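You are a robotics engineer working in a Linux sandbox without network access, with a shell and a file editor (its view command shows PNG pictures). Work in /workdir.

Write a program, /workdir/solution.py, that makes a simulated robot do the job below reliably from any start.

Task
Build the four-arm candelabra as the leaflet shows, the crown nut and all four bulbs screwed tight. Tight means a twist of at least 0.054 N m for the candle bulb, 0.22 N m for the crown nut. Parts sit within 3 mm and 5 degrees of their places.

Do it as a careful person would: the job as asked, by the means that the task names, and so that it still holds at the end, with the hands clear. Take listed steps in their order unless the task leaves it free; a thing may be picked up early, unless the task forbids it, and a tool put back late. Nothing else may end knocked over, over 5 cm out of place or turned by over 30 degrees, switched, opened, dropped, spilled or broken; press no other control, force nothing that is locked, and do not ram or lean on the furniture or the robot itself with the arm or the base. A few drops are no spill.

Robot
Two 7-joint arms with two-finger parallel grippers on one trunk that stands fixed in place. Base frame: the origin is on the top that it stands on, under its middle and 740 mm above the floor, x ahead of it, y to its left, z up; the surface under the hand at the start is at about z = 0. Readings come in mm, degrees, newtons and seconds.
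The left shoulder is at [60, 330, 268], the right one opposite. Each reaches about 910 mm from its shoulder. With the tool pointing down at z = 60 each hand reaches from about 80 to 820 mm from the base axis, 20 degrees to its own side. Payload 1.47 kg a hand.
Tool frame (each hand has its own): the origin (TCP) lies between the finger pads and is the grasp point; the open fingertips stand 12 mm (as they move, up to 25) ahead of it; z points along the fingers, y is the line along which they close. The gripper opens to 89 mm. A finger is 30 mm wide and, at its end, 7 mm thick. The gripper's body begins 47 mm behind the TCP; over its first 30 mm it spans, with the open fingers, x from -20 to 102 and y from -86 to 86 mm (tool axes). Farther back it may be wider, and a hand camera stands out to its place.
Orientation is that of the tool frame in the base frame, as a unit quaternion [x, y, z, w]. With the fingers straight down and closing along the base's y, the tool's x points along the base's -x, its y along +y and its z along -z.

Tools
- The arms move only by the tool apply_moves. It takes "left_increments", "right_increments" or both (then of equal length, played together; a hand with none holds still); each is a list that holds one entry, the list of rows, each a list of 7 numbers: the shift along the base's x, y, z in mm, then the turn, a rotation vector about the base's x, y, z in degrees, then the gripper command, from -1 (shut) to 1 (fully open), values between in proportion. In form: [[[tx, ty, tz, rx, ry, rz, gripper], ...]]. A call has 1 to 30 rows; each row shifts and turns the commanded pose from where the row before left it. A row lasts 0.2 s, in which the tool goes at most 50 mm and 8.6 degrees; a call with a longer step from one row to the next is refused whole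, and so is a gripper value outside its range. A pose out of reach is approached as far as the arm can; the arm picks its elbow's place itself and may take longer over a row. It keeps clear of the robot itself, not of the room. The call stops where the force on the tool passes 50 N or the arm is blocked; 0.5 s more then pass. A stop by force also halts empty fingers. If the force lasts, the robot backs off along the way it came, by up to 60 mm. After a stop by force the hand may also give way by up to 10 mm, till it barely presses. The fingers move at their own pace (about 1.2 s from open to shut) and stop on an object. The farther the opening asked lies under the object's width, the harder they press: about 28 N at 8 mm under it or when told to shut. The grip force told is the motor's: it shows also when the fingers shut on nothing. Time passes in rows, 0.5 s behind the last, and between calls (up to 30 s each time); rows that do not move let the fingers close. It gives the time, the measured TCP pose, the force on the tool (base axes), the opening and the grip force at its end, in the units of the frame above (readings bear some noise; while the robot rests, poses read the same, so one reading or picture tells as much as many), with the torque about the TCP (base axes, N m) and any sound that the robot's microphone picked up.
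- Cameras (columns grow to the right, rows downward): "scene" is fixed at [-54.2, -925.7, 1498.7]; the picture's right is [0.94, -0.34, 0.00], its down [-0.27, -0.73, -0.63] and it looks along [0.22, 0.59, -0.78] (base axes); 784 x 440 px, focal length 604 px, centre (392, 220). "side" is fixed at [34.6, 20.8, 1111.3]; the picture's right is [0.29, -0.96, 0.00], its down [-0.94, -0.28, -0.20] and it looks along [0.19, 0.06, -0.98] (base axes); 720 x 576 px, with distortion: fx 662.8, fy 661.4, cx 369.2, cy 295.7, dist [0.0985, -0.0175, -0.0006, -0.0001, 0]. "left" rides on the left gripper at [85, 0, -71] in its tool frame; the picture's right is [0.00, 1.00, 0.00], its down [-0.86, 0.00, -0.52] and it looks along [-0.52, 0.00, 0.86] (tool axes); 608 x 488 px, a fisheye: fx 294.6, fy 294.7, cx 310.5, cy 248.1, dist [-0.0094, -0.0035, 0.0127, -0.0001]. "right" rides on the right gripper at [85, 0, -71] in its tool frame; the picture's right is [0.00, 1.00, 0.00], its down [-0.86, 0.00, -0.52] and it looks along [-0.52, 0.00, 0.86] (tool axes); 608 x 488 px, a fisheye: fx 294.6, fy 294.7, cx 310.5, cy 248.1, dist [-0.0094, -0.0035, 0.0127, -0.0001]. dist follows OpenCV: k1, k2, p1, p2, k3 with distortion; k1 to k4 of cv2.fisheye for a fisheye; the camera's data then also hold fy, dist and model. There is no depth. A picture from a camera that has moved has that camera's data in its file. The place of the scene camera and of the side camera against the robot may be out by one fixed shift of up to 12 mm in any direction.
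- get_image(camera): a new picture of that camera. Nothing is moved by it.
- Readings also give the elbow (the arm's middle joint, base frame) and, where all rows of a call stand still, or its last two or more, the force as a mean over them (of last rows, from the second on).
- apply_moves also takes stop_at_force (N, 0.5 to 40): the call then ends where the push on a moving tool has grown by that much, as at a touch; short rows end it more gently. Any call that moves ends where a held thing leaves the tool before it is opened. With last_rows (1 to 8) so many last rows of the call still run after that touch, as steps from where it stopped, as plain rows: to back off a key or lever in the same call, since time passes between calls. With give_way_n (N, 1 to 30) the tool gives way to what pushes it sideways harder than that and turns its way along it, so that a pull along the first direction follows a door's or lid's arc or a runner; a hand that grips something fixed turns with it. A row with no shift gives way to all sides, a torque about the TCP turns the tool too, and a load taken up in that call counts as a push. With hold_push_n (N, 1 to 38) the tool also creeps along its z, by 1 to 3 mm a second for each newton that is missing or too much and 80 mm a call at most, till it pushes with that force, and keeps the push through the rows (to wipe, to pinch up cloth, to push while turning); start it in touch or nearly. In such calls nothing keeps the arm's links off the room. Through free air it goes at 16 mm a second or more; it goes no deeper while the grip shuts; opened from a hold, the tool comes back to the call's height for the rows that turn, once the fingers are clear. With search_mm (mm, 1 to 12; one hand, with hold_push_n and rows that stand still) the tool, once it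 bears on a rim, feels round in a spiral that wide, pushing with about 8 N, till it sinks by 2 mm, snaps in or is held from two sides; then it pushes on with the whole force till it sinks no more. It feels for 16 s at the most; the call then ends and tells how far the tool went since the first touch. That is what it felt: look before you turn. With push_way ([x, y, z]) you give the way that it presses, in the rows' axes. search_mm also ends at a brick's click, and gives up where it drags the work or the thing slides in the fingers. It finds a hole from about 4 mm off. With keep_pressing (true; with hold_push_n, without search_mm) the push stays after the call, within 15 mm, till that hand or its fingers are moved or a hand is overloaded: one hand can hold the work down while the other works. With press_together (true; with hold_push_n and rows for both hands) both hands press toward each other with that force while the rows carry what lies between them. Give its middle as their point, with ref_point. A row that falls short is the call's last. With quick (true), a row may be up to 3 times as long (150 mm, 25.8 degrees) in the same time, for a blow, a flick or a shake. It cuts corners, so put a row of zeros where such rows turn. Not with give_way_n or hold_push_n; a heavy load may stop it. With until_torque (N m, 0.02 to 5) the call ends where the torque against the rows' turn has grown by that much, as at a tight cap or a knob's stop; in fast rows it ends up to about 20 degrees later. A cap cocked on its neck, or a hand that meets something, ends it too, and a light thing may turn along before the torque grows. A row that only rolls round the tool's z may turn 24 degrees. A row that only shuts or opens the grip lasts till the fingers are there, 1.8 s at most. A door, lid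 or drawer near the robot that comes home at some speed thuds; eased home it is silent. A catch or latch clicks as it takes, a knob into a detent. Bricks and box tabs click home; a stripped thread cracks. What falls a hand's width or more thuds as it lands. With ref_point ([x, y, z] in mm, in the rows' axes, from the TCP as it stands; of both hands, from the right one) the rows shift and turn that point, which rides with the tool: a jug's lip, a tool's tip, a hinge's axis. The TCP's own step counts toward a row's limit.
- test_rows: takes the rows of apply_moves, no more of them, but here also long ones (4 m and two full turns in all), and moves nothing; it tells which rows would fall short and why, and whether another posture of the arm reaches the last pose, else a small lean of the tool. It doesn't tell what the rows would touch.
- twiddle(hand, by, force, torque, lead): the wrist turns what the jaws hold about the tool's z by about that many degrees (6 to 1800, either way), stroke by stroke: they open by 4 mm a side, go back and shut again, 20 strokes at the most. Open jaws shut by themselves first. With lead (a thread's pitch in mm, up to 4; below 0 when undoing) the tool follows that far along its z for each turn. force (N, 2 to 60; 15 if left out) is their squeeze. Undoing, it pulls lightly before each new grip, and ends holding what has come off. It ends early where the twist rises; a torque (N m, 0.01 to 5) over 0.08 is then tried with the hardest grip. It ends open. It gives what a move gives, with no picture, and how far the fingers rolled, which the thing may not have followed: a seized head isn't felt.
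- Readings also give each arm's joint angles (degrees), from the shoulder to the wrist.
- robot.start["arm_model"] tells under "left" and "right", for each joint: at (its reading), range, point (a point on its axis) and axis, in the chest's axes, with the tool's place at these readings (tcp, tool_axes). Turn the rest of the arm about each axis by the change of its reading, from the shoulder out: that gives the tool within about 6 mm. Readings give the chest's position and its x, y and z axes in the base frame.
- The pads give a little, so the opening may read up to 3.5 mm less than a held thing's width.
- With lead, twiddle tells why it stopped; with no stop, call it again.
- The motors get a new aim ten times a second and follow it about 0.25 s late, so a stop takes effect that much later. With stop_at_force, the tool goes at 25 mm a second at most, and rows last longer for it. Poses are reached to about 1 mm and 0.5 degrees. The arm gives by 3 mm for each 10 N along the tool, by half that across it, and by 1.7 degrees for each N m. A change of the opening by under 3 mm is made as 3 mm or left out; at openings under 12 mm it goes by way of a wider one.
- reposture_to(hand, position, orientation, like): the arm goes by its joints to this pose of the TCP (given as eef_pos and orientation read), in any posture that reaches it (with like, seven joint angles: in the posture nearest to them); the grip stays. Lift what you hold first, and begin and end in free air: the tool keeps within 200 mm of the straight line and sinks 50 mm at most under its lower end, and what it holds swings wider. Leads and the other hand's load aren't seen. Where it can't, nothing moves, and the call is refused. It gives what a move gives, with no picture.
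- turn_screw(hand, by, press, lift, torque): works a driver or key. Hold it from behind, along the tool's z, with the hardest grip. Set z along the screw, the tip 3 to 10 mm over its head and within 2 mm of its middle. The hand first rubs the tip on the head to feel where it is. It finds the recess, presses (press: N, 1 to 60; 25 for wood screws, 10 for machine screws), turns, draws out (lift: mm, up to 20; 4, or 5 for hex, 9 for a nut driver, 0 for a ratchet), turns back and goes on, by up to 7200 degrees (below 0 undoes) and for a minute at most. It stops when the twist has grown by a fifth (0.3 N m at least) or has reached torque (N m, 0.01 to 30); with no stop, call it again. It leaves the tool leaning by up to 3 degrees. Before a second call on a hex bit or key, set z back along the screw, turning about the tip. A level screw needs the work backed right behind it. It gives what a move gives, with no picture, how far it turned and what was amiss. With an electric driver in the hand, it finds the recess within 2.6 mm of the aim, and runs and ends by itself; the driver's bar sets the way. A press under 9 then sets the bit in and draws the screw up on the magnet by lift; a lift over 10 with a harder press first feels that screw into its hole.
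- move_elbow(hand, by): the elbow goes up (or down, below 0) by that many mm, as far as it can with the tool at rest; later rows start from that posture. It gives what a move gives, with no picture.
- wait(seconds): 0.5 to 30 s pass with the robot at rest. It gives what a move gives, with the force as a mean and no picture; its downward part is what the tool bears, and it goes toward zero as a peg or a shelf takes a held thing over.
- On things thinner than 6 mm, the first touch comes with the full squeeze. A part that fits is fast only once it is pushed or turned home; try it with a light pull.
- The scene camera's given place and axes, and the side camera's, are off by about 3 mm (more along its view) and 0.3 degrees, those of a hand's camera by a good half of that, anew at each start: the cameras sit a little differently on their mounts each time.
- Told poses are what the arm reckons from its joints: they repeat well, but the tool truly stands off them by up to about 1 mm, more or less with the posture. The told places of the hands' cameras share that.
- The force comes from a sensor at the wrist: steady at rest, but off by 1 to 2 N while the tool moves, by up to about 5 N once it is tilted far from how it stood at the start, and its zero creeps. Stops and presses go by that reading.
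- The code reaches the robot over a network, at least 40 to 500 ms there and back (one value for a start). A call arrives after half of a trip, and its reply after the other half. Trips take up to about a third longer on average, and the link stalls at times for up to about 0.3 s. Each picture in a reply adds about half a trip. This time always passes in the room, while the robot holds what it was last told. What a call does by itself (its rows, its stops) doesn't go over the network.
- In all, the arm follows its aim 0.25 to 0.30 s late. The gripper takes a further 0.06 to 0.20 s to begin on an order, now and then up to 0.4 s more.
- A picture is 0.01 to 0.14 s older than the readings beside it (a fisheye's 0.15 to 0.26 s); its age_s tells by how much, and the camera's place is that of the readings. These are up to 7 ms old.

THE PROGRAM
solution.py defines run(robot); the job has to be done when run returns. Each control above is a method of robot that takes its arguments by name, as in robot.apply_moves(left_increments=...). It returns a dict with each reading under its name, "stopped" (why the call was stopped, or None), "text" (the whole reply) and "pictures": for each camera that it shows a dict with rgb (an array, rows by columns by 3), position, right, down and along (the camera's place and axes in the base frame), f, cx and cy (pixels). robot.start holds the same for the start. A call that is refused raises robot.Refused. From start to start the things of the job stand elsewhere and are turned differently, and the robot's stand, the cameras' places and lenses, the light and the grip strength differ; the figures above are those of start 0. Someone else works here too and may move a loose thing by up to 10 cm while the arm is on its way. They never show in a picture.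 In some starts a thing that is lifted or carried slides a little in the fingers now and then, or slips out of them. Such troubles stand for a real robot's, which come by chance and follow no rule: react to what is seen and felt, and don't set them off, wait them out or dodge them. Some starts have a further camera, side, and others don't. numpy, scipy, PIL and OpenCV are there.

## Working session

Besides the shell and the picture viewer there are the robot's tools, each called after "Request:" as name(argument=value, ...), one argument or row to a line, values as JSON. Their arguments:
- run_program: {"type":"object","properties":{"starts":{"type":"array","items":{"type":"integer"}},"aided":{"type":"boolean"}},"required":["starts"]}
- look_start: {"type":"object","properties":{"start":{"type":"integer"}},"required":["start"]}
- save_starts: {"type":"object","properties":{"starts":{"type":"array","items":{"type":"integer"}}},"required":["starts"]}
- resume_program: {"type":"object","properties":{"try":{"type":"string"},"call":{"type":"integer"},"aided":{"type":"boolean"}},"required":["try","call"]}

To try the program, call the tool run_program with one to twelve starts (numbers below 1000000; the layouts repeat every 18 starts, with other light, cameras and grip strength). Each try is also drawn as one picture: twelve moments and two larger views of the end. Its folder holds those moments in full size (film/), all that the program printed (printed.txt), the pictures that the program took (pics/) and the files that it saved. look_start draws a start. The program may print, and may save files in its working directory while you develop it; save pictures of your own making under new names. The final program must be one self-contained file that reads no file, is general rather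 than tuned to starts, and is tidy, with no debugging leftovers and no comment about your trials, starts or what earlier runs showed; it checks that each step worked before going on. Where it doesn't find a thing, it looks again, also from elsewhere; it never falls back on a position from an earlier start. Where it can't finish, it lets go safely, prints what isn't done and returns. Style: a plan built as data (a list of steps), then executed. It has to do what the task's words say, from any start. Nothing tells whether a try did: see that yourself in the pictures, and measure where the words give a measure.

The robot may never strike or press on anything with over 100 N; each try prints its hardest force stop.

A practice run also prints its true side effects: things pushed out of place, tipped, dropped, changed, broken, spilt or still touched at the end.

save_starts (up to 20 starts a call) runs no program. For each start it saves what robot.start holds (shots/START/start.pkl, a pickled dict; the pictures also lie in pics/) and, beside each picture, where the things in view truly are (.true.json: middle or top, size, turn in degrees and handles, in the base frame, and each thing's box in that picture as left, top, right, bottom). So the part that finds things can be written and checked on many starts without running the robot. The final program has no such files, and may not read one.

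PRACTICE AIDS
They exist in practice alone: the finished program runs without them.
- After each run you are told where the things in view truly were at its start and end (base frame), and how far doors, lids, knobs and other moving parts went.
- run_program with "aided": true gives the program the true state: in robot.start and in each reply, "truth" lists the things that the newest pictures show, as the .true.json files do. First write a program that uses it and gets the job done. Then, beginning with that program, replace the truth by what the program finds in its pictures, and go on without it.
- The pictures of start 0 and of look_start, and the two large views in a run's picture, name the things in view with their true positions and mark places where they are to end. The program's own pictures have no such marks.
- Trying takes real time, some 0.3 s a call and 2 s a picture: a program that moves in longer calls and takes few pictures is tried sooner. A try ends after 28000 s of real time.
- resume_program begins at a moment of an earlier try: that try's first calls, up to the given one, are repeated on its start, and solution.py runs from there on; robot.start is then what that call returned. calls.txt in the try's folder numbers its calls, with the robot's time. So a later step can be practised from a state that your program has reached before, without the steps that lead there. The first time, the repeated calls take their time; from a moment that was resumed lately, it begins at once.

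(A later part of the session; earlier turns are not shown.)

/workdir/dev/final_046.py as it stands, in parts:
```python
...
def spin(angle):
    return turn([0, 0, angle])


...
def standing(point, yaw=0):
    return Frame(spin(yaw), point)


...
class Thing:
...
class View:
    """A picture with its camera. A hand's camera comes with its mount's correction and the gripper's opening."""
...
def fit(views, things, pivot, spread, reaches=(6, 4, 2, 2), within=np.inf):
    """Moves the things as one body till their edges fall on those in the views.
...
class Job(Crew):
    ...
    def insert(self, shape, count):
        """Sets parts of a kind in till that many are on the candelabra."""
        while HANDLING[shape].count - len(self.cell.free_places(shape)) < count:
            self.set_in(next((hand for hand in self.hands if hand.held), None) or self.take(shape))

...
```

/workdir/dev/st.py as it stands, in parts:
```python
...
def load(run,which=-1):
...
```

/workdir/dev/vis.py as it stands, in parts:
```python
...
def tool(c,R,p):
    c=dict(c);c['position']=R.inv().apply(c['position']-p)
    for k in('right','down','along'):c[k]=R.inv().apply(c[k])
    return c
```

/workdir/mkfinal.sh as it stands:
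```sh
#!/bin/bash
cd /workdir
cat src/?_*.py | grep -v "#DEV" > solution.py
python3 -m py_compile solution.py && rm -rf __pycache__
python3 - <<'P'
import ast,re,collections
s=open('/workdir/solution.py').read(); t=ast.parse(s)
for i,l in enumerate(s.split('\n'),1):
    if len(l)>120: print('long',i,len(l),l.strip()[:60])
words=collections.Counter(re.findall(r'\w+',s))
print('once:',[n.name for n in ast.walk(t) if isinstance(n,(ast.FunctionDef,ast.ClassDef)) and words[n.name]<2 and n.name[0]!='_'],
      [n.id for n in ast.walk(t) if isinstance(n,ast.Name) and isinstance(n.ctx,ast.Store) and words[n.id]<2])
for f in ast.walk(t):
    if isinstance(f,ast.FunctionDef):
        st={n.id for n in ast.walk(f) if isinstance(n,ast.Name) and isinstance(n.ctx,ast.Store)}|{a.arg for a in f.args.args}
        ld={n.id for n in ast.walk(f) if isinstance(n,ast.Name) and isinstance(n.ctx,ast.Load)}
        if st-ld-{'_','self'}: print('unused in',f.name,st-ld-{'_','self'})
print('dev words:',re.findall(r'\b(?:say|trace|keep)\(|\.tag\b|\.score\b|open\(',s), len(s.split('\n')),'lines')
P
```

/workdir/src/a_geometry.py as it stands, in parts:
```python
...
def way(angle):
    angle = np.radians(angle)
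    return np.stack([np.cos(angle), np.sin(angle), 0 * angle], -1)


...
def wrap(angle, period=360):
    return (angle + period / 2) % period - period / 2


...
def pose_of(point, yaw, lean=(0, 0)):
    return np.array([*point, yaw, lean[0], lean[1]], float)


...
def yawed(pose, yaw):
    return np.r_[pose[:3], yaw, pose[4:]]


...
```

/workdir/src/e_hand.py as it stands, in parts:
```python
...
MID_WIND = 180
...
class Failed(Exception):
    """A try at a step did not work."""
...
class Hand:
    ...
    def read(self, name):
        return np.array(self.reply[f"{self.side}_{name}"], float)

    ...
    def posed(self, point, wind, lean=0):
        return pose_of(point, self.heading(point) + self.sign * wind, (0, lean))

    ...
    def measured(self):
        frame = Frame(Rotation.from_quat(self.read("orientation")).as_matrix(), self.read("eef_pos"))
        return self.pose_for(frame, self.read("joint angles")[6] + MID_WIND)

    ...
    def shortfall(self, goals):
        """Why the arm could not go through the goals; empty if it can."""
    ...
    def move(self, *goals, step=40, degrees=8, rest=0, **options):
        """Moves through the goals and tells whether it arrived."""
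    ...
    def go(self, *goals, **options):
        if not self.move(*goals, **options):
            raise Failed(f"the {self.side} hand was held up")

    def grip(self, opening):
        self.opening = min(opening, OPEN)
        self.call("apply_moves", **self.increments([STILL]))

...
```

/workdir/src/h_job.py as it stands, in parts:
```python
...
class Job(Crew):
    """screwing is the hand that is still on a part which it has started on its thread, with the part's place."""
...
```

```bash
cd /workdir/dev && cat > y1.py <<'E'
import sys,glob,json,os
sys.path.insert(0,'/workdir/dev'); sys.dont_write_bytecode=True
import numpy as np, cv2
import final_046 as S
run=sys.argv[1]; x,y,yaw=map(float,sys.argv[2:5]); first=int(sys.argv[5]); last=int(sys.argv[6]) if len(sys.argv)>6 else 99999
F=sorted(glob.glob(f'/workdir/runs/{run}/pics/*.json'),key=lambda f:int(f.split('/')[-1].split('_')[0]))
stand=S.standing([x,y,0],yaw)
def arm(k,st): return S.Thing(S.ARM, st@S.standing(S.spin(90*k)@np.array([21,0,84.]),90*k))
for f in F:
    n=int(f.split('/')[-1].split('_')[0])
    if n<first or n>last: continue
    p=json.load(open(f)); p['rgb']=cv2.imread(f[:-4]+'png')[:,:,::-1]
    v=S.View(p,np.zeros(6),55)
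    if np.hypot(*(v.tool.p[:2]-[x,y]))>260: continue
    things=[S.Thing(S.STAND,stand),S.Thing(S.NUT,stand@S.standing([0,0,97]))]
    m,found=S.fit([v],things,stand,[4,4,2,0,0,0],(8,5,3,2))
    if found<.4: continue
    st=m@stand; out=[]
    for k in range(4):
        a=arm(k,st); ts=[a]
        seat=st@S.standing(S.spin(90*k)@np.array([109,0,104.]),90*k)
        ts+=[S.Thing(S.CUP,seat),S.Thing(S.SLEEVE,seat@S.standing([0,0,4]))] if len(sys.argv)>7 else []
        mm,ff=S.fit([v],ts,a.frame,[0,0,0,0,0,3],(8,5,3,2))
        out.append(f'{mm.yaw:5.1f}({ff:.2f})' if ff>.35 else '     -     ')
    print(n,np.round(v.tool.p),f'{found:.2f}',*out)
E
python3 y1.py 046_start898532 343 71 -18.4 880 9999 1
```

```text
883 [469.  22. 202.] 0.51  -0.7(0.57)  -1.3(0.51)   0.8(0.36)   0.9(0.68)
906 [ 295. -171.  103.] 0.48      -           -           -       -0.8(0.47)
918 [336. 221. 240.] 0.84   1.4(0.40)  -0.5(0.41)  -0.7(0.60)   0.4(0.45)
920 [377. 176. 209.] 0.84  -0.5(0.60)  -0.9(0.43)  -0.4(0.58)   0.1(0.64)
927 [378. 177. 210.] 0.86  -0.5(0.59)  -0.8(0.63)  -0.5(0.57)   0.1(0.61)
952 [346. -76. 239.] 0.90  -1.0(0.79)  -0.5(0.54)   0.9(0.40)  -0.4(0.47)
954 [306. -30. 207.] 0.86  -0.7(0.75)  -0.1(0.60)   0.1(0.49)  -0.9(0.48)
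964 [307. -32. 207.] 0.82  -0.7(0.74)  -0.1(0.59)   0.1(0.48)  -0.8(0.62)
989 [205.  80. 239.] 0.82      -           -       -0.4(0.41)  -0.8(0.77)
991 [239. 108. 210.] 0.81   0.3(0.36)   0.8(0.42)  -0.8(0.41)  -0.7(0.66)
999 [250. 118. 207.] 0.80   0.1(0.49)   0.5(0.46)  -0.9(0.60)  -0.6(0.67)
1008 [ 402. -110.  176.] 0.62  -0.5(0.79)  -0.3(0.55)  -0.3(0.64)  -0.8(0.83)
1010 [ 404. -112.  126.] 0.77  -1.9(0.80)      -           -       -1.0(0.81)
1024 [505.  34. 255.] 0.88  -0.4(0.62)  -0.8(0.75)      -           -     
1026 [444.  37. 225.] 0.87  -0.6(0.79)  -0.3(0.79)      -       -0.2(0.74)
1045 [444.  38. 248.] 0.88  -0.3(0.61)  -0.4(0.81)      -       -0.1(0.79)
1058 [ 415. -170.  176.] 0.70  -0.7(0.82)      -           -       -0.7(0.70)
1060 [ 416. -170.  126.] 0.73  -1.5(0.52)      -           -           -     
1074 [366. -34. 255.] 0.87  -0.8(0.67)  -0.3(0.76)   0.4(0.72)  -0.3(0.55)
1076 [307. -31. 225.] 0.82      -       -0.0(0.70)   0.6(0.51)      -     
1094 [307. -30. 249.] 0.79  -0.3(0.48)   0.6(0.70)   0.9(0.51)  -2.0(0.45)
1121 [292. 135. 255.] 0.82   0.3(0.66)      -        0.3(0.47)  -2.7(0.67)
1123 [238. 106. 225.] 0.55   0.1(0.55)      -       -0.5(0.42)  -2.8(0.71)
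1143 [238. 106. 247.] 0.66   0.4(0.52)   1.2(0.74)  -0.4(0.36)  -2.4(0.69)
1170 [435. 171. 255.] 0.87   1.1(0.72)   0.7(0.58)  -0.7(0.60)  -1.9(0.68)
1172 [374. 175. 225.] 0.82   1.0(0.69)   1.0(0.47)  -0.5(0.43)  -2.0(0.69)
1190 [374. 175. 247.] 0.88   1.0(0.70)   0.9(0.45)  -0.5(0.38)  -2.0(0.65)
```

```bash
cd /workdir && f=$(ls shots/*/pics/*scene.true.json | head -1); head -c 900 $f; echo; cat mk.sh; grep -n "#DEV" src/*.py | cut -c1-220; cat dev/hook_flip.py | head -40
```

```text
{"time_s": 0.0, "things": [{"name": "candelabra stand", "centre": [327.0, 80.0, 55.0], "size": [144.0, 144.0, 110.0], "yaw": -72.0, "tilt": 0, "foot_top_z": [0.0, 110.0]}, {"name": "candelabra arm", "centre": [408.0, 494.0, 54.0], "size": [109.0, 28.0, 84.0], "yaw": 169.0, "tilt": 2, "foot_top_z": [10.0, 99.0], "box": [361, 139, 393, 158]}, {"name": "enamel drip cup", "centre": [209.0, 514.0, 7.0], "size": [46.0, 49.0, 14.0], "yaw": -101.0, "tilt": 0, "foot_top_z": [0.0, 14.0], "box": [313, 162, 327, 174]}, {"name": "candle sleeve", "centre": [470.0, 32.0, 19.0], "size": [26.0, 26.0, 38.0], "yaw": -80.0, "tilt": 0, "foot_top_z": [0.0, 38.0], "box": [442, 246, 451, 260]}, {"name": "candelabra arm", "centre": [396.0, 435.0, 54.0], "size": [109.0, 28.0, 84.0], "yaw": 169.0, "tilt": 2, "foot_top_z": [10.0, 99.0], "box": [363, 152, 396, 170]}, {"name": "enamel drip cup", "centre": [153.0, 408
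#!/bin/bash
# usage: mk.sh upto extra   -> dev solution.py
cd /workdir
( for f in src/?_*.py; do b=$(basename $f); [[ "${b:0:1}" > "$1" ]] || cat $f; done; cat src/dev_hooks.py; [ -n "$2" ] && cat $2 ) > solution.py
python3 -m py_compile solution.py && rm -rf __pycache__
src/d_vision.py:176:            frame.score = best[k]  #DEV
src/e_hand.py:48:        trace(self, control, arguments)  #DEV
src/e_hand.py:132:            say("   REFUSED", refusal)  #DEV
src/e_hand.py:134:        "fall short" in text and say("   unreachable", self.side, goals[-1], text[:300].replace("\n", " "))  #DEV
src/e_hand.py:145:            say("   HOP REFUSED", goal)  #DEV
src/e_hand.py:197:        keep(self, view, picture)  #DEV
src/e_hand.py:215:        change = pads.inverse() @ motion @ pads  #DEV
src/e_hand.py:216:        say("   GAUGE", view.tag, thing.shape.name, kept, change.p, turn_of(change.R))  #DEV
src/e_hand.py:222:                change = pads.inverse() @ slid @ thing.frame.inverse() @ pads  #DEV
src/e_hand.py:223:                say("   SLID", found, change.p, turn_of(change.R))  #DEV
src/e_hand.py:237:        change = pads.inverse() @ frame @ held.frame.inverse() @ PADS  #DEV
src/e_hand.py:238:        say("   ASIDE", aside.tag, found, change.p, turn_of(change.R))  #DEV
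src/e_hand.py:242:        change = pads.inverse() @ motion @ frame @ held.frame.inverse() @ PADS  #DEV
src/e_hand.py:243:        say("   OWN", own.tag, found, change.p, turn_of(change.R))  #DEV
src/f_cell.py:157:        say("   STAYED", shape.name, found, coloured, thing.frame.inverse()(motion(thing.frame.p)))  #DEV
src/f_cell.py:177:        say("   TRACES", shape.name, np.sort(sizes)[::-1][:8])  #DEV
src/f_cell.py:191:        found > least and say("   LOCATE", shape.name, found, thing.middle, tilt(thing.frame.axis), lowest)  #DEV
src/f_cell.py:227:        say("   TRACK", found, (self.stand.inverse() @ motion @ self.stand).p, motion.yaw)  #DEV
src/f_cell.py:238:        say("   SIGHT", found, motion(rim.p) - rim.p)  #DEV
src/h_job.py:48:            say("RETRACE", hand.side, trail[-1])  #DEV
src/h_job.py:86:        say("CALIBRATED", hand.side, len(close), found, hand.mount, stand.p, stand.yaw)  #DEV
src/h_job.py:123:            say("SURVEY", [(t.shape.name, t.middle, round(t.frame.yaw)) for t in cell.things()])  #DEV
src/h_job.py:171:            say("TAKE", shape.name, hand.side, thing.middle, pose, "" if held.grip.push else held.grip)  #DEV
src/h_job.py:192:            say("   MEASURE", found, thing.frame.p, turn_of(thing.frame.R))  #DEV
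src/h_job.py:226:                say("   PRESSED", hand.carries().p - seat.p)  #DEV
src/h_job.py:232:            say("   TOUCH", hand.carries().p - seat.p)  #DEV
src/h_job.py:236:                say("   SEARCHED", hand.carries().p - seat.p)  #DEV
src/h_job.py:257:            say("SET", shape.name, place, pose)  #DEV
src/h_job.py:331:        say("   STROKE", hand.carries().p - seat.p)  #DEV
src/h_job.py:355:            say("   TWIDDLED", hand.aim[2] - bottom, hand.reply["stopped"], hand.reply.get("fingers rolled"))  #DEV
src/h_job.py:383:        say("   FIRMED", wrap(hand.aim[3] - yaw), seat.inverse()(hand.aim[:3]), hand.read("moment")[2], hand.reply["stopped"])  #DEV
src/h_job.py:393:            say("SLIDE", hand.side, start, end)  #DEV
src/h_job.py:457:            say("STEP", step.title, attempt)  #DEV
src/h_job.py:462:            isinstance(trouble, Failed) or say("CRASH", __import__("traceback").format_exc())  #DEV
src/h_job.py:464:            say("FAILED", step.title, trouble)  #DEV
_holds,_pinches=holds,pinches
def flip(job):
    global holds,pinches
    rng=np.random.default_rng(int(abs(job.hands[1].robot.start['right_eef_pos'][0])*10))
    holds=lambda t: iter(()) if t.shape is CUP else _holds(t)
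    pinches=lambda t: _pinches(t) if t.frame.axis[2]>.9 else iter(())
    LAID[CUP]=[(180,0,0)]; ground=job.cell.ground
    def few(step):
        s,a=ground(step); return s,(a&(rng.uniform(size=a.shape)<.2)&(s[...,1]>-50) if step==40 else a)
    job.cell.ground=few
    for k in range(4):
        try:
            hand=job.take(CUP); hand.held.home=None; job.put_down(hand)
        except Failed as e: print('flip failed',e); job.recover(True)
        job.survey()
    holds,pinches=_holds,_pinches; LAID[CUP]=[(0,0,0)]; job.cell.ground=ground
    print('cups',[(t.middle.round().tolist(),round(tilt(t.frame.axis))) for t in job.cell.loose if t.shape is CUP])
PLAN=[s for s in PLAN if not any(w in s.title for w in ('sleeve','bulb','nut'))]
PLAN.insert(6,Step('flip',flip,()))
```

```bash
cd /workdir && cat src/dev_hooks.py | head -70; sed -n 335,392p src/h_job.py; grep -h FIRMED runs/044_start*/printed.txt runs/044_start*/*.log runs/044_start*/log* 2>/dev/null | head -20; ls runs/044_start* | head -12; cat dev/lg.sh
```

```text
import pickle, time
LOG = open('log.txt', 'w')
np.set_printoptions(suppress=True, precision=1, linewidth=200)
CALLS = [0]; SHOTS = []
def say(*a):
    print(*[round(float(x), 2) if isinstance(x, (float, np.floating)) else x for x in a], file=LOG, flush=True)
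def trace(hand, control, arguments):
    r = hand.reply
    extra = {k: v for k, v in r.items() if not k.startswith(('left_', 'right_', 'chest', 'stops so')) and k not in ('text', 'time', 'pictures', 'truth') and v is not None and 'joints allow' not in k and not k.startswith('stopped in')}
    opts = {k: v for k, v in arguments.items() if 'increments' not in k and k != 'hand'}
    say('   .', r['time'], hand.side[0], control[:5], hand.measured(), 'F', hand.read('wrist_force'), 'Mz', float(hand.read('moment')[2]), 'w', float(hand.read('width')), 'j', hand.read('joint angles').round().astype(int), opts or '', str(extra)[:170] if extra else '')
def keep(hand, view, picture):
    view.tag = len(SHOTS)
    SHOTS.append(dict(side=hand.side, picture={k: v for k, v in picture.items() if k != 'rgb'}, R=view.tool.R, p=view.tool.p.copy(), opening=hand.width, held=hand.held and (hand.held.shape.name, hand.held.frame.R.copy(), hand.held.frame.p.copy()), mount=hand.mount.copy(), time=hand.reply['time']))
    pickle.dump(SHOTS, open('shots.pkl', 'wb'))
    say('   # pic', view.tag)
    def regrasp(self, shape, place):
        width = HANDLING[shape].grips[0].width
        for _, (hand, pose) in self.planner.regrasps(self.hands, self.cell.part(shape, place)):
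            hand.grip(width + SPARE)
            if self.reach(hand, backed(pose, NEAR), pose):
                break
        else:
            raise Failed(f"the {shape.name} is out of reach for screwing")
        pose[:2] = self.sight(hand, [], shape, place).p[:2]
        hand.go(backed(pose, NEAR))
        self.close_on(hand, pose, width)
        self.stroke(hand)
        return hand

    def screw(self, hand, shape, place):
        """Turns stroke by stroke till a fresh grip meets the full twist at once, or three grips running meet it."""
        handling, bottom, met = HANDLING[shape], hand.aim[2] - self.cell.fitted[shape, place], 0
        for effort in [1] * 6 + [0.85] * 3:
            hand.work("twiddle", by=1080, lead=handling.pitch, torque=effort * handling.twist)
            self.cell.fitted[shape, place] = hand.aim[2] - bottom
            say("   TWIDDLED", hand.aim[2] - bottom, hand.reply["stopped"], hand.reply.get("fingers rolled"))  #DEV
            met = met + 1 if "torque asked for" in str(hand.reply["stopped"]) else 0
            if met == 3 or met and abs(hand.reply["fingers rolled"]) < 30:
                break
            if hand.aim[2] < bottom:
                hand.go(shifted(hand.aim, (bottom + 1.5 - hand.aim[2]) * UP))
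        else:
            raise Failed(f"the {shape.name} did not get tight")
        self.cell.fitted[shape, place] = 0
        opening = handling.grips[0].width + SPARE
        if shape is BULB:
            self.firm_up(hand, opening, self.cell.seat(shape, place))
        self.let_go(hand, opening, shape, place)
        if self.cell.fitted[shape, place] > 4:
            raise Failed(f"the {shape.name} has stopped high on its thread")
        self.tight.add((shape, place))

    def firm_up(self, hand, opening, seat):
        """Turns a bulb slowly onto its stop and brings it back over its place, as screwing turns its arm a little."""
        middle = hand.posed(seat.p, MID_WIND)[3]
        yaw, centre = middle + wrap(seat.yaw - middle, 180), seat(0.7 * way(90))[:2]
        if hand.shortfall([yawed(hand.aim, yaw), yawed(hand.aim, yaw - 20)]):
            yaw = hand.refuge[3]
        hand.grip(opening)
        hand.go(yawed(hand.aim, yaw), degrees=15)
        hand.go(pose_of([*centre, hand.aim[2]], yaw), rest=1)
        hand.grip(0)
        hand.move(hand.aim - [0, 0, 0, 60, 0, 0], degrees=0.5, until_torque=0.12)
        say("   FIRMED", wrap(hand.aim[3] - yaw), seat.inverse()(hand.aim[:3]), hand.read("moment")[2], hand.reply["stopped"])  #DEV
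        if "torque" not in str(hand.reply["stopped"]):
            raise Failed("the bulb did not get tight")
        hand.move(np.r_[centre, hand.aim[2:]], rest=1)

    # steps

    def make_room(self, blocked=()):
        """Slides the stand if it is too close to the parts, above all to the blocked ones, or to the robot."""
        for hand, width, start, end in varied(self.planner.slides(self.hands, blocked)):
   FIRMED -5.8 [ 0.  -0.4 58.1] 0.02 stopped in row 14 (right hand): the torque grew by the amount asked; the commanded pose is now the measured one
   FIRMED -2.42 [ 0.1  0.1 62.1] 0.03 stopped in row 8 (right hand): the torque grew by the amount asked; the commanded pose is now the measured one
   FIRMED -5.61 [ 0.6  0.3 59.5] 0.02 stopped in row 13 (right hand): the torque grew by the amount asked; the commanded pose is now the measured one
   FIRMED -4.77 [-0.1  0.6 61.3] 0.03 stopped in row 12 (right hand): the torque grew by the amount asked; the commanded pose is now the measured one
   FIRMED -4.83 [-0.2 -0.2 59. ] 0.04 stopped in row 12 (right hand): the torque grew by the amount asked; the commanded pose is now the measured one
   FIRMED -4.75 [-0.   0.  56.8] 0.05 stopped in row 12 (right hand): the torque grew by the amount asked; the commanded pose is now the measured one
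   FIRMED -0.93 [ 0.  -0.4 58.6] 0.06 stopped in row 4 (right hand): the torque grew by the amount asked; the commanded pose is now the measured one
   FIRMED -4.59 [ 0.3  0.4 59.2] 0.02 stopped in row 12 (right hand): the torque grew by the amount asked; the commanded pose is now the measured one
   FIRMED -1.39 [-0.1  0.4 60.6] 0.02 stopped in row 5 (right hand): the torque grew by the amount asked; the commanded pose is now the measured one
   FIRMED -4.05 [ 0.6  0.5 59.2] 0.03 stopped in row 10 (right hand): the torque grew by the amount asked; the commanded pose is now the measured one
   FIRMED -1.3 [ 0.8  0.  58.6] 0.04 stopped in row 5 (right hand): the torque grew by the amount asked; the commanded pose is now the measured one
   FIRMED -1.94 [ 0.2  0.4 59.6] 0.03 stopped in row 6 (left hand): the torque grew by the amount asked; the commanded pose is now the measured one
   FIRMED -7.19 [-0.1  0.2 57.4] 0.04 stopped in row 17 (right hand): the torque grew by the amount asked; the commanded pose is now the measured one
   FIRMED -6.18 [ 0.3  0.2 59.1] 0.05 stopped in row 15 (right hand): the torque grew by the amount asked; the commanded pose is now the measured one
   FIRMED -6.43 [ 0.2 -0.1 57.7] 0.02 stopped in row 16 (right hand): the torque grew by the amount asked; the commanded pose is now the measured one
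   FIRMED -5.76 [-0.   0.4 57.9] 0.03 stopped in row 14 (right hand): the torque grew by the amount asked; the commanded pose is now the measured one
   FIRMED -6.8 [ 0.5 -0.2 60.2] 0.0 stopped in row 17 (right hand): the torque grew by the amount asked; the commanded pose is now the measured one
   FIRMED -6.84 [-0.3 -0.2 61.2] 0.02 stopped in row 17 (right hand): the torque grew by the amount asked; the commanded pose is now the measured one
   FIRMED -3.91 [ 0.2  0.5 58.8] 0.02 stopped in row 10 (right hand): the torque grew by the amount asked; the commanded pose is now the measured one
   FIRMED -4.42 [-0.3 -0.1 58.2] 0.02 stopped in row 11 (right hand): the torque grew by the amount asked; the commanded pose is now the measured one
runs/044_start156280:
calls.txt
film
film.png
log.txt
pics
printed.txt
shots.pkl
solution.py

runs/044_start169558:
calls.txt
#!/bin/bash
# lg.sh run from to
grep -v "^   \. \|# pic\|GAUGE\|SIGHT\|TRACK\|PRESSED\|TWIDDLED\|STROKE" /workdir/runs/$1/log.txt | awk -v a="$2" -v b="$3" 'index($0,a){f=1} f&&b!=""&&index($0,b){exit} f{print}' | sed -e 's/^SURVEY.*/SURVEY/' -e 's/ hand would fall short://' -e 's/Grip(point=array//' -e 's/width=np.float64//' | cut -c1-${4:-150} | uniq -c | sed 's/^ *1 //'
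```

```bash
cd /workdir && cat > dev/hook_yaw.py <<'E'
import json
TR=open('truth.jsonl','w')
def note(job,tag,hand=None,place=None):
    robot=job.hands[0].robot
    seen={}
    r=robot.get_image(camera=hand.side if hand else 'scene')
    e=dict(tag=tag,place=place,truth=[(t['name'],t['centre'],t['yaw']) for t in r.get('truth',{}).get('things',[])] if isinstance(r.get('truth'),dict) else [(t['name'],t['centre'],t['yaw']) for t in r.get('truth',[])],
           est=[*map(float,job.cell.stand.p),float(job.cell.stand.yaw)])
    if hand: e.update(side=hand.side,pose=hand.measured().tolist(),F=hand.read('wrist_force').tolist(),M=hand.read('moment').tolist(),w=hand.width)
    print(json.dumps(e),file=TR,flush=True)
_screw,_let_go,_start=Job.screw,Job.let_go,Job.start_thread
def start_thread(self,hand,seat):
    note(self,'lowered',hand); _start(self,hand,seat)
def screw(self,hand,shape,place):
    note(self,'started '+shape.name,hand,place); _screw(self,hand,shape,place)
def let_go(self,hand,opening,shape,place):
    _let_go(self,hand,opening,shape,place); note(self,'left '+shape.name,hand,place)
def firm_up(self, hand, opening, seat):
    middle = hand.posed(seat.p, MID_WIND)[3]
    yaw, centre = middle + wrap(seat.yaw - middle, 180), seat(0.7 * way(90))[:2]
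    if hand.shortfall([yawed(hand.aim, yaw), yawed(hand.aim, yaw - 20)]):
        yaw = hand.refuge[3]
    hand.grip(opening)
    hand.go(yawed(hand.aim, yaw), degrees=15)
    hand.go(pose_of([*centre, hand.aim[2]], yaw), rest=3)
    note(self,'twiddled',hand)
    hand.grip(0); hand.move(hand.aim,rest=3)
    note(self,'gripped',hand)
    hand.move(hand.aim - [0, 0, 0, 60, 0, 0], degrees=0.5, until_torque=0.12)
    note(self,'turned',hand)
    if "torque" not in str(hand.reply["stopped"]):
        raise Failed("the bulb did not get tight")
    hand.move(np.r_[centre, hand.aim[2:]], rest=3)
    note(self,'centred',hand)
Job.screw,Job.let_go,Job.firm_up,Job.start_thread=screw,let_go,firm_up,start_thread
E
./mk.sh z dev/hook_yaw.py && grep -n "truth" dev/*.py | head -5
```

```text
dev/base.py:41:        s.img = s.r.get_image(camera=cam); s.pics.append((cam, {k:v for k,v in s.last.items() if k not in ('pictures','truth')}, s.img['pictures'][cam])); return s.img['pictures'][cam]
dev/exp14.py:3:    S=np.array([t['centre'] for t in robot.start['truth'] if 'stand' in t['name']][0])*[1,1,0]
dev/exp17.py:13:    t = R.robot.get_image(camera='right').get('truth')
dev/exp17.py:14:    t and print('   truth', [(x['name'][-5:], *x['centre'][:2], x['yaw']) for x in t if x['centre'][2] > 100 and x['centre'][1] < 55 and x['centre'][0] > 380 and ('bulb' in x['name'] or 'arm' in x['name'])])
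dev/hand0.py:27:        extra={k:v for k,v in l.items() if not k.startswith(('left_','right_','chest')) and k not in('text','time','pictures','truth') and v is not None and 'joints allow' not in k and not k.startswith('stopped in')}
```

Request:
run_program(
  starts=[898532,585280,51469,976355],
  aided=true,
)

```text
start 898532: the program ran to its end; ended at 2020 s after 898 calls; force stops 0; side effects: none; picture: runs/047_start898532/film.png
truly, at the start (base frame, mm): candelabra stand middle [343.0, 72.0, 55.0], turned -19.0 degrees; candelabra arm middle [414.0, 443.0, 54.0], turned -179.0 degrees; enamel drip cup middle [151.0, 388.0, 7.0], turned -128.0 degrees; candle sleeve middle [311.0, -69.0, 19.0], turned -114.0 degrees; candelabra arm middle [416.0, 383.0, 54.0], turned -179.0 degrees; enamel drip cup middle [239.0, 420.0, 7.0], turned -109.0 degrees; candle sleeve middle [296.0, -171.0, 19.0], turned -84.0 degrees; candelabra arm middle [417.0, 323.0, 54.0], turned -179.0 degrees; enamel drip cup middle [184.0, 307.0, 7.0], turned -91.0 degrees; candle sleeve middle [306.0, -224.0, 19.0], turned -125.0 degrees; candelabra arm middle [418.0, 263.0, 54.0], turned -179.0 degrees; enamel drip cup middle [135.0, 169.0, 7.0], turned -86.0 degrees; candle sleeve middle [232.0, -316.0, 19.0], turned -76.0 degrees; candle bulb middle [405.0, -112.0, 51.0], turned 102.0 degrees; candle bulb middle [417.0, -170.0, 51.0], turned 102.0 degrees; candle bulb middle [430.0, -229.0, 51.0], turned 102.0 degrees
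truly, at the end (base frame, mm): candelabra stand middle [343.0, 72.0, 55.0], turned -19.0 degrees; candelabra arm middle [408.0, 50.0, 104.0], turned -18.0 degrees; enamel drip cup middle [378.0, 175.0, 111.0], turned 121.0 degrees; candle sleeve middle [239.0, 107.0, 127.0], turned 23.0 degrees; candelabra arm middle [321.0, 7.0, 104.0], turned -109.0 degrees; enamel drip cup middle [240.0, 107.0, 111.0], turned -39.0 degrees; candle sleeve middle [308.0, -31.0, 127.0], turned -28.0 degrees; candelabra arm middle [278.0, 94.0, 104.0], turned 161.0 degrees; enamel drip cup middle [308.0, -31.0, 111.0], turned 10.0 degrees; candle sleeve middle [446.0, 38.0, 127.0], turned -53.0 degrees; candelabra arm middle [365.0, 137.0, 104.0], turned 71.0 degrees; enamel drip cup middle [446.0, 38.0, 111.0], turned -135.0 degrees; candle sleeve middle [378.0, 175.0, 127.0], turned -109.0 degrees; candle bulb middle [446.0, 38.0, 172.0], turned 23.0 degrees; candle bulb middle [307.0, -31.0, 172.0], turned 8.0 degrees; candle bulb middle [239.0, 107.0, 173.0], turned 53.0 degrees
The candelabra is built.

start 585280: the program ran to its end; ended at 1934 s after 1181 calls; force stops 0; side effects: none; picture: runs/047_start585280/film.png
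truly, at the start (base frame, mm): candelabra stand middle [376.0, 67.0, 55.0], turned -43.0 degrees; candelabra arm middle [372.0, 528.0, 54.0], turned -179.0 degrees; enamel drip cup middle [122.0, 478.0, 7.0], turned -64.0 degrees; candle sleeve middle [312.0, -88.0, 19.0], turned -112.0 degrees; candelabra arm middle [373.0, 468.0, 54.0], turned -179.0 degrees; enamel drip cup middle [162.0, 339.0, 7.0], turned -79.0 degrees; candle sleeve middle [239.0, -96.0, 19.0], turned -64.0 degrees; candelabra arm middle [373.0, 408.0, 54.0], turned -179.0 degrees; enamel drip cup middle [248.0, 395.0, 7.0], turned -80.0 degrees; candle sleeve middle [307.0, -207.0, 19.0], turned -115.0 degrees; candelabra arm middle [374.0, 348.0, 54.0], turned -179.0 degrees; enamel drip cup middle [176.0, 210.0, 7.0], turned -105.0 degrees; candle sleeve middle [339.0, -308.0, 19.0], turned -88.0 degrees; candle bulb middle [450.0, -103.0, 51.0], turned 82.0 degrees; candle bulb middle [442.0, -162.0, 51.0], turned 82.0 degrees; candle bulb middle [433.0, -222.0, 51.0], turned 82.0 degrees
truly, at the end (base frame, mm): candelabra stand middle [376.0, 67.0, 55.0], turned -43.0 degrees; candelabra arm middle [330.0, 17.0, 104.0], turned -133.0 degrees; candle sleeve middle [456.0, -7.0, 127.0], turned -14.0 degrees; candelabra arm middle [423.0, 117.0, 104.0], turned 47.0 degrees; enamel drip cup middle [302.0, -13.0, 111.0], turned -152.0 degrees; candle sleeve middle [450.0, 147.0, 127.0], turned 150.0 degrees; candelabra arm middle [326.0, 114.0, 104.0], turned 137.0 degrees; enamel drip cup middle [450.0, 147.0, 111.0], turned -108.0 degrees; candle sleeve middle [302.0, -13.0, 127.0], turned 104.0 degrees; candelabra arm middle [427.0, 21.0, 104.0], turned -43.0 degrees; enamel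 drip cup middle [457.0, -7.0, 111.0], turned 152.0 degrees; candle sleeve middle [296.0, 141.0, 127.0], turned 161.0 degrees; candle bulb middle [296.0, 141.0, 172.0], turned 10.0 degrees; candle bulb middle [302.0, -13.0, 173.0], turned 25.0 degrees; candle bulb middle [450.0, 147.0, 172.0], turned -125.0 degrees; candle bulb middle [456.0, -7.0, 173.0], turned -21.0 degrees
set in arm 1: the arm has moved between the fingers
set in arm 1: the arm has moved between the fingers
The candelabra is built.

start 51469: the program ran to its end; ended at 1836 s after 1041 calls; force stops 0; side effects: none; picture: runs/047_start51469/film.png
truly, at the start (base frame, mm): candelabra stand middle [325.0, 3.0, 55.0], turned -52.0 degrees; candelabra arm middle [394.0, 360.0, 54.0], turned 178.0 degrees; enamel drip cup middle [368.0, 451.0, 7.0], turned -122.0 degrees; candle sleeve middle [453.0, -134.0, 19.0], turned -101.0 degrees; candelabra arm middle [392.0, 300.0, 54.0], turned 178.0 degrees; enamel drip cup middle [254.0, 374.0, 7.0], turned -82.0 degrees; candle sleeve middle [324.0, -170.0, 19.0], turned -79.0 degrees; candelabra arm middle [390.0, 240.0, 54.0], turned 178.0 degrees; enamel drip cup middle [151.0, 195.0, 7.0], turned -107.0 degrees; candle sleeve middle [211.0, -283.0, 19.0], turned -75.0 degrees; candelabra arm middle [387.0, 180.0, 54.0], turned 178.0 degrees; enamel drip cup middle [162.0, 87.0, 7.0], turned -68.0 degrees; candle sleeve middle [346.0, -313.0, 19.0], turned -65.0 degrees; candle bulb middle [417.0, -207.0, 51.0], turned 103.0 degrees; candle bulb middle [431.0, -265.0, 51.0], turned 103.0 degrees; candle bulb middle [445.0, -324.0, 51.0], turned 103.0 degrees
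truly, at the end (base frame, mm): candelabra stand middle [325.0, 3.0, 55.0], turned -52.0 degrees; candelabra arm middle [271.0, -40.0, 104.0], turned -142.0 degrees; enamel drip cup middle [393.0, -82.0, 111.0], turned 67.0 degrees; candle sleeve middle [393.0, -83.0, 127.0], turned 86.0 degrees; candelabra arm middle [367.0, -51.0, 104.0], turned -52.0 degrees; enamel drip cup middle [256.0, 88.0, 111.0], turned 122.0 degrees; candle sleeve middle [256.0, 88.0, 127.0], turned 110.0 degrees; candelabra arm middle [379.0, 46.0, 104.0], turned 38.0 degrees; enamel drip cup middle [239.0, -65.0, 111.0], turned 3.0 degrees; candle sleeve middle [239.0, -65.0, 127.0], turned -67.0 degrees; candelabra arm middle [282.0, 57.0, 104.0], turned 129.0 degrees; enamel drip cup middle [410.0, 71.0, 111.0], turned -158.0 degrees; candle sleeve middle [410.0, 71.0, 127.0], turned 168.0 degrees; candle bulb middle [393.0, -83.0, 173.0], turned -24.0 degrees; candle bulb middle [257.0, 88.0, 172.0], turned -23.0 degrees; candle bulb middle [239.0, -65.0, 172.0], turned 36.0 degrees
set on drip cup 4: the drip cup slipped out of the fingers
The candelabra is built.

start 976355: the program ran to its end; ended at 2437 s after 1562 calls; force stops 0; side effects: none; picture: runs/047_start976355/film.png
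truly, at the start (base frame, mm): candelabra stand middle [315.0, 22.0, 55.0], turned -76.0 degrees; candelabra arm middle [412.0, 369.0, 54.0], turned -175.0 degrees; enamel drip cup middle [162.0, 409.0, 7.0], turned -53.0 degrees; candle sleeve middle [319.0, -100.0, 19.0], turned -60.0 degrees; candelabra arm middle [416.0, 309.0, 54.0], turned -175.0 degrees; enamel drip cup middle [146.0, 209.0, 7.0], turned -62.0 degrees; candle sleeve middle [273.0, -299.0, 19.0], turned -92.0 degrees; candelabra arm middle [421.0, 250.0, 54.0], turned -175.0 degrees; enamel drip cup middle [257.0, 256.0, 7.0], turned -85.0 degrees; candle sleeve middle [220.0, -325.0, 19.0], turned -87.0 degrees; candelabra arm middle [426.0, 190.0, 54.0], turned -175.0 degrees; enamel drip cup middle [247.0, 170.0, 7.0], turned -108.0 degrees; candle sleeve middle [327.0, -300.0, 19.0], turned -84.0 degrees; candle bulb middle [442.0, -156.0, 51.0], turned 77.0 degrees; candle bulb middle [428.0, -215.0, 51.0], turned 77.0 degrees; candle bulb middle [415.0, -273.0, 51.0], turned 77.0 degrees
truly, at the end (base frame, mm): candelabra stand middle [314.0, 22.0, 55.0], turned -76.0 degrees; candelabra arm middle [332.0, -44.0, 104.0], turned -75.0 degrees; enamel drip cup middle [209.0, -4.0, 111.0], turned -103.0 degrees; candle sleeve middle [208.0, -4.0, 127.0], turned 120.0 degrees; candelabra arm middle [298.0, 89.0, 104.0], turned 104.0 degrees; enamel drip cup middle [288.0, 128.0, 111.0], turned -77.0 degrees; candle sleeve middle [342.0, -83.0, 127.0], turned 58.0 degrees; candelabra arm middle [248.0, 5.0, 104.0], turned -166.0 degrees; enamel drip cup middle [420.0, 50.0, 111.0], turned 110.0 degrees; candle sleeve middle [420.0, 50.0, 127.0], turned -163.0 degrees; candelabra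 arm middle [381.0, 40.0, 104.0], turned 15.0 degrees; enamel drip cup middle [342.0, -83.0, 111.0], turned 158.0 degrees; candle sleeve middle [288.0, 128.0, 127.0], turned 105.0 degrees; candle bulb middle [420.0, 50.0, 172.0], turned -12.0 degrees; candle bulb middle [209.0, -4.0, 173.0], turned -118.0 degrees; candle bulb middle [288.0, 128.0, 173.0], turned 167.0 degrees
set on drip cup 1: the fingers did not close on the part
set on drip cup 4: the drip cup slipped out of the fingers
set on drip cup 4: the drip cup had to be laid down for a better hold
set on drip cup 4: the drip cup slipped out of the fingers
set on drip cup 4: the drip cup had to be laid down for a better hold
The candelabra is built.
```

```bash
cd /workdir && ./mkfinal.sh && cat > dev/y2.py <<'E'
import sys,glob,json,numpy as np
wrap=lambda a,p=360:(a+p/2)%p-p/2
for d in sorted(glob.glob(f'/workdir/runs/{sys.argv[1]}_start*')):
    print(d.split('/')[-1]); L=[json.loads(l) for l in open(d+'/truth.jsonl')]
    for e in L:
        if not(e['tag'] in sys.argv[2:] or len(sys.argv)==2): continue
        T=e['truth']; st=[t for t in T if 'stand' in t[0]]
        if not st: continue
        c=np.array(st[0][1][:2]); est=e['est']; out=[]
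        for k in range(4):
            a=np.radians(est[3]+90*k); u=np.array([np.cos(a),np.sin(a)]); v=np.array([-u[1],u[0]]); P=[]
            for n,p,y in T:
                q=np.array(p[:2])-est[:2]
                if p[2]>95 and abs(q@v)<10:
                    if 'arm' in n and 60<q@u<80: P.append((q@v*88/48,.4)); P.append((np.radians(wrap(y-est[3]-90*k))*88,.4))
                    elif 100<q@u<118 and p[2]<180 and 'arm' not in n: P.append((q@v,1))
            out.append('%5.1f'%np.average([p[0] for p in P],weights=[p[1] for p in P]) if P else '     ')
        q=np.array(e['pose'][:2])-est[:2]; b=np.degrees(np.arctan2(q[1],q[0])); k=int(round((b-est[3])/90))%4
        a=np.radians(est[3]+90*k); u=np.array([np.cos(a),np.sin(a)]); v=np.array([-u[1],u[0]]); F=np.array(e['F'][:2])
        if e['tag'] in('left drip cup','left sleeve','left arm','lowered'): continue
        print('%-13s k%d'%(e['tag'][:13],k),'stand %4.1f %4.1f %4.1f'%(*(c-est[:2]),wrap(st[0][2]-est[3],90)),'est %.1f'%est[3],'|',*out,'| hand t %.1f r %.1f'%(q@v,q@u-109),'Ft %.1f Fr %.1f Fz %.1f Mz %.2f'%(F@v,F@u,e['F'][2],e['M'][2]))
E
python3 dev/y2.py 047 | head -60
```

```text
once: ['run'] []
dev words: [] 1808 lines
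047_start51469
started crown k0 stand  0.7  0.8 -0.3 est 38.3 |   0.2  -0.9  -0.2   0.9 | hand t 0.2 r -108.8 Ft -0.9 Fr -1.2 Fz 2.9 Mz 0.03
left crown nu k1 stand  0.7  0.8 -0.3 est 38.3 |   0.2  -0.9  -0.9   0.2 | hand t -0.8 r -107.5 Ft 0.6 Fr -0.7 Fz -0.4 Mz 0.00
started bulb  k3 stand  0.7  0.5 -0.2 est 38.2 |  -0.7  -0.4   0.2   1.0 | hand t -0.1 r 0.3 Ft -1.7 Fr -1.5 Fz 2.8 Mz 0.01
twiddled      k3 stand  0.7  0.5 -0.2 est 38.2 |  -0.7  -0.4   0.2   1.0 | hand t 0.6 r 0.7 Ft -0.4 Fr 0.8 Fz -0.8 Mz -0.01
gripped       k3 stand  0.7  0.5 -0.2 est 38.2 |  -0.7  -0.4   0.2   1.0 | hand t 0.3 r 0.7 Ft -2.7 Fr 0.5 Fz -0.2 Mz 0.00
turned        k3 stand  0.7  0.5 -0.2 est 38.2 |  -0.7  -0.4   0.2   1.0 | hand t 0.1 r 0.7 Ft -0.9 Fr 0.5 Fz -0.4 Mz -0.01
centred       k3 stand  0.7  0.5 -0.2 est 38.2 |  -0.7  -0.4   0.2   1.0 | hand t 0.2 r 0.6 Ft -0.6 Fr 0.6 Fz 0.0 Mz -0.02
left bulb     k3 stand  0.7  0.5 -0.2 est 38.2 |  -0.7  -0.4   0.2   1.0 | hand t 0.8 r -0.1 Ft -0.8 Fr 0.9 Fz -0.1 Mz -0.01
started bulb  k2 stand  0.7  0.9 -0.3 est 38.3 |  -0.4  -0.7   0.6   1.2 | hand t 0.4 r 0.3 Ft 0.5 Fr 0.4 Fz 3.2 Mz 0.00
twiddled      k2 stand  0.7  0.9 -0.3 est 38.3 |  -0.4  -0.7   1.3   1.2 | hand t 0.5 r 0.3 Ft 0.6 Fr 1.0 Fz -0.1 Mz -0.01
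gripped       k2 stand  0.7  0.9 -0.3 est 38.3 |  -0.4  -0.7   0.1   1.2 | hand t 0.6 r 0.3 Ft 0.5 Fr 1.3 Fz -0.2 Mz 0.00
turned        k2 stand  0.7  0.9 -0.3 est 38.3 |  -0.4  -0.7  -0.1   1.2 | hand t 0.3 r 0.2 Ft 0.3 Fr 1.0 Fz -0.1 Mz 0.02
centred       k2 stand  0.7  0.9 -0.3 est 38.3 |  -0.4  -0.7  -0.1   1.2 | hand t 0.3 r 0.2 Ft 0.5 Fr 0.9 Fz -0.4 Mz 0.03
left bulb     k2 stand  0.7  0.9 -0.3 est 38.3 |  -0.4  -0.7  -0.1   1.2 | hand t 0.7 r -0.1 Ft 0.8 Fr 1.1 Fz 0.0 Mz -0.02
started bulb  k1 stand  0.8  1.3 -0.3 est 38.3 |  -0.1  -1.3  -0.5   1.5 | hand t -0.8 r 0.7 Ft 0.5 Fr -0.5 Fz 2.8 Mz 0.01
twiddled      k1 stand  0.8  1.3 -0.3 est 38.3 |  -0.1  -2.4  -0.5   1.5 | hand t -0.0 r -0.3 Ft 1.5 Fr -1.0 Fz 0.2 Mz 0.00
gripped       k1 stand  0.8  1.3 -0.3 est 38.3 |  -0.1   0.1  -0.5   1.5 | hand t 0.8 r -0.2 Ft -0.4 Fr -0.0 Fz 0.4 Mz 0.10
turned        k1 stand  0.8  1.3 -0.3 est 38.3 |  -0.1  -1.0  -0.5   1.5 | hand t -0.1 r -0.1 Ft -0.0 Fr -0.8 Fz 0.0 Mz 0.00
centred       k1 stand  0.8  1.3 -0.3 est 38.3 |  -0.1   0.1  -0.5   1.5 | hand t 0.8 r -0.0 Ft -1.1 Fr -0.9 Fz 0.2 Mz 0.14
left bulb     k1 stand  0.8  1.3 -0.3 est 38.3 |  -0.1   0.1  -0.5   1.5 | hand t 1.1 r -0.3 Ft 1.2 Fr -1.0 Fz 0.0 Mz -0.01
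started bulb  k0 stand  0.6  0.9 -0.3 est 38.3 |   0.7   0.1  -0.2   1.2 | hand t 0.2 r 1.2 Ft -0.9 Fr -1.1 Fz 2.7 Mz 0.01
twiddled      k0 stand  0.6  0.9 -0.3 est 38.3 |   0.4   0.1  -0.2   1.2 | hand t 0.3 r -0.3 Ft -1.1 Fr -1.2 Fz 0.4 Mz -0.01
gripped       k0 stand  0.6  0.9 -0.3 est 38.3 |   0.9   0.1  -0.2   1.2 | hand t 0.2 r -0.3 Ft -1.0 Fr -1.2 Fz 0.5 Mz 0.01
turned        k0 stand  0.6  0.9 -0.3 est 38.3 |   0.7   0.1  -0.2   1.2 | hand t 0.2 r -0.3 Ft -1.9 Fr -1.8 Fz 0.4 Mz 0.00
centred       k0 stand  0.6  0.9 -0.3 est 38.3 |   0.9   0.1  -0.2   1.2 | hand t 0.3 r -0.2 Ft -1.1 Fr -1.7 Fz 0.2 Mz 0.03
left bulb     k0 stand  0.6  0.9 -0.3 est 38.3 |   0.9   0.1  -0.2   1.2 | hand t 0.5 r -0.1 Ft -0.8 Fr -1.8 Fz 0.0 Mz -0.01
047_start585280
started crown k2 stand -0.5 -0.7 -0.4 est -42.6 |  -1.1  -0.4   0.4  -0.2 | hand t 0.1 r -108.8 Ft 0.3 Fr 0.7 Fz 3.2 Mz 0.03
left crown nu k2 stand -0.5 -0.7 -0.4 est -42.6 |  -0.4  -0.4  -0.2  -0.2 | hand t 1.2 r -107.8 Ft -0.3 Fr 0.3 Fz 0.2 Mz 0.00
started bulb  k2 stand -0.5 -0.2 -0.3 est -42.7 |  -0.2   0.1  -0.7  -0.3 | hand t -0.7 r 1.2 Ft -0.5 Fr 0.7 Fz 3.4 Mz 0.00
twiddled      k2 stand -0.5 -0.2 -0.3 est -42.7 |  -0.2   0.1   0.1  -0.3 | hand t 0.6 r 0.0 Ft -0.7 Fr 0.6 Fz 0.2 Mz 0.00
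gripped       k2 stand -0.5 -0.2 -0.3 est -42.7 |  -0.2   0.1   0.3  -0.3 | hand t 0.3 r 0.1 Ft -0.9 Fr 0.5 Fz 0.5 Mz 0.02
turned        k2 stand -0.5 -0.2 -0.3 est -42.7 |  -0.2   0.1   0.1  -0.3 | hand t -0.2 r -0.0 Ft -1.4 Fr 0.7 Fz 0.5 Mz 0.00
centred       k2 stand -0.5 -0.2 -0.3 est -42.7 |  -0.2   0.1   0.1  -0.3 | hand t -0.2 r 0.1 Ft -0.9 Fr 0.3 Fz 0.5 Mz 0.02
left bulb     k2 stand -0.5 -0.2 -0.3 est -42.7 |  -0.2   0.1   0.1  -0.3 | hand t -0.0 r -0.1 Ft -0.4 Fr 0.5 Fz 0.3 Mz -0.01
started bulb  k3 stand -0.2 -0.4 -0.3 est -42.7 |  -0.1  -0.2  -0.1   0.3 | hand t 0.0 r -0.4 Ft 1.4 Fr -2.1 Fz 2.8 Mz 0.01
twiddled      k3 stand -0.2 -0.4 -0.3 est -42.7 |  -0.1  -0.2  -0.1  -0.2 | hand t 0.1 r 0.3 Ft -0.3 Fr -0.2 Fz 0.2 Mz -0.02
gripped       k3 stand -0.2 -0.4 -0.3 est -42.7 |  -0.1  -0.2  -0.1  -0.2 | hand t -0.1 r 0.3 Ft -2.0 Fr -0.2 Fz 0.7 Mz -0.01
turned        k3 stand -0.2 -0.4 -0.3 est -42.7 |  -0.1  -0.2  -0.1  -0.1 | hand t -0.1 r 0.1 Ft -1.5 Fr -0.4 Fz 0.6 Mz 0.04
centred       k3 stand -0.2 -0.4 -0.3 est -42.7 |  -0.1  -0.2  -0.1  -0.1 | hand t -0.1 r 0.1 Ft -0.8 Fr -0.2 Fz 0.3 Mz 0.02
left bulb     k3 stand -0.2 -0.4 -0.3 est -42.7 |  -0.1  -0.2  -0.1  -0.1 | hand t 0.2 r 0.8 Ft -0.3 Fr -0.7 Fz 0.1 Mz -0.01
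started bulb  k0 stand -0.2 -0.4 -0.3 est -42.7 |  -0.1  -0.3  -0.1  -0.0 | hand t -0.2 r -0.1 Ft 3.7 Fr -1.0 Fz 0.3 Mz 0.00
twiddled      k0 stand -0.2 -0.4 -0.3 est -42.7 |  -0.3  -0.5   0.1  -0.0 | hand t 0.4 r 0.3 Ft 0.5 Fr -0.2 Fz 0.4 Mz -0.01
gripped       k0 stand -0.2 -0.4 -0.3 est -42.7 |  -0.1  -0.5   0.1  -0.0 | hand t 0.1 r 0.3 Ft -1.2 Fr -0.3 Fz 0.9 Mz 0.00
turned        k0 stand -0.2 -0.4 -0.3 est -42.7 |  -0.1  -0.3   0.1  -0.0 | hand t 0.2 r 0.3 Ft -0.1 Fr 0.1 Fz 0.5 Mz 0.03
centred       k0 stand -0.2 -0.4 -0.3 est -42.7 |  -0.1  -0.3   0.1  -0.0 | hand t 0.1 r 0.3 Ft 0.1 Fr -0.5 Fz 0.3 Mz 0.02
left bulb     k0 stand -0.2 -0.4 -0.3 est -42.7 |  -0.1  -0.3   0.1  -0.0 | hand t 0.8 r 0.9 Ft 0.5 Fr -0.5 Fz 0.2 Mz -0.02
started bulb  k1 stand -0.3 -0.1 -0.3 est -42.7 |   0.0   0.0   0.0  -0.3 | hand t 0.1 r 0.1 Ft 0.5 Fr 0.9 Fz 2.8 Mz 0.00
twiddled      k1 stand -0.3 -0.1 -0.3 est -42.7 |   0.0   2.6   0.0  -0.3 | hand t 0.9 r 0.3 Ft 0.2 Fr 0.5 Fz 0.2 Mz 0.00
gripped       k1 stand -0.3 -0.1 -0.3 est -42.7 |   0.0   1.3   0.0  -0.3 | hand t 1.1 r 0.4 Ft 1.7 Fr 0.8 Fz 1.0 Mz -0.09
turned        k1 stand -0.3 -0.1 -0.3 est -42.7 |   0.0  -0.1   0.0  -0.3 | hand t 0.2 r 0.3 Ft -0.6 Fr 0.7 Fz 0.6 Mz 0.04
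centred       k1 stand -0.3 -0.1 -0.3 est -42.7 |   0.0  -0.1   0.0  -0.3 | hand t 0.2 r 0.3 Ft -0.2 Fr 0.3 Fz 0.4 Mz 0.05
left bulb     k1 stand -0.3 -0.1 -0.3 est -42.7 |   0.0  -0.1   0.0  -0.3 | hand t 0.9 r -0.4 Ft 0.3 Fr 0.3 Fz 0.3 Mz 0.00
047_start898532
started crown k2 stand  0.5 -0.3 -0.2 est -18.8 |  -1.0  -0.5   0.1   0.8 | hand t -0.0 r -108.4 Ft -0.1 Fr -0.7 Fz 0.0 Mz 0.00
left crown nu k3 stand  0.5 -0.3 -0.2 est -18.8 |  -1.0  -0.5   0.1   0.5 | hand t -0.4 r -107.6 Ft 0.3 Fr 0.1 Fz -0.8 Mz 0.01
started bulb  k0 stand  0.6 -0.3 -0.1 est -18.9 |   0.0  -0.4   0.2  -0.1 | hand t -0.5 r 1.4 Ft 0.5 Fr 0.9 Fz 2.2 Mz 0.00
twiddled      k0 stand  0.6 -0.3 -0.1 est -18.9 |  -1.0  -0.3   0.2  -0.1 | hand t 0.9 r -0.1 Ft 0.4 Fr 0.8 Fz -0.4 Mz 0.01
gripped       k0 stand  0.6 -0.3 -0.1 est -18.9 |   0.4  -0.3   0.2  -0.1 | hand t 0.5 r 0.1 Ft 0.2 Fr 0.9 Fz -0.1 Mz 0.03
```

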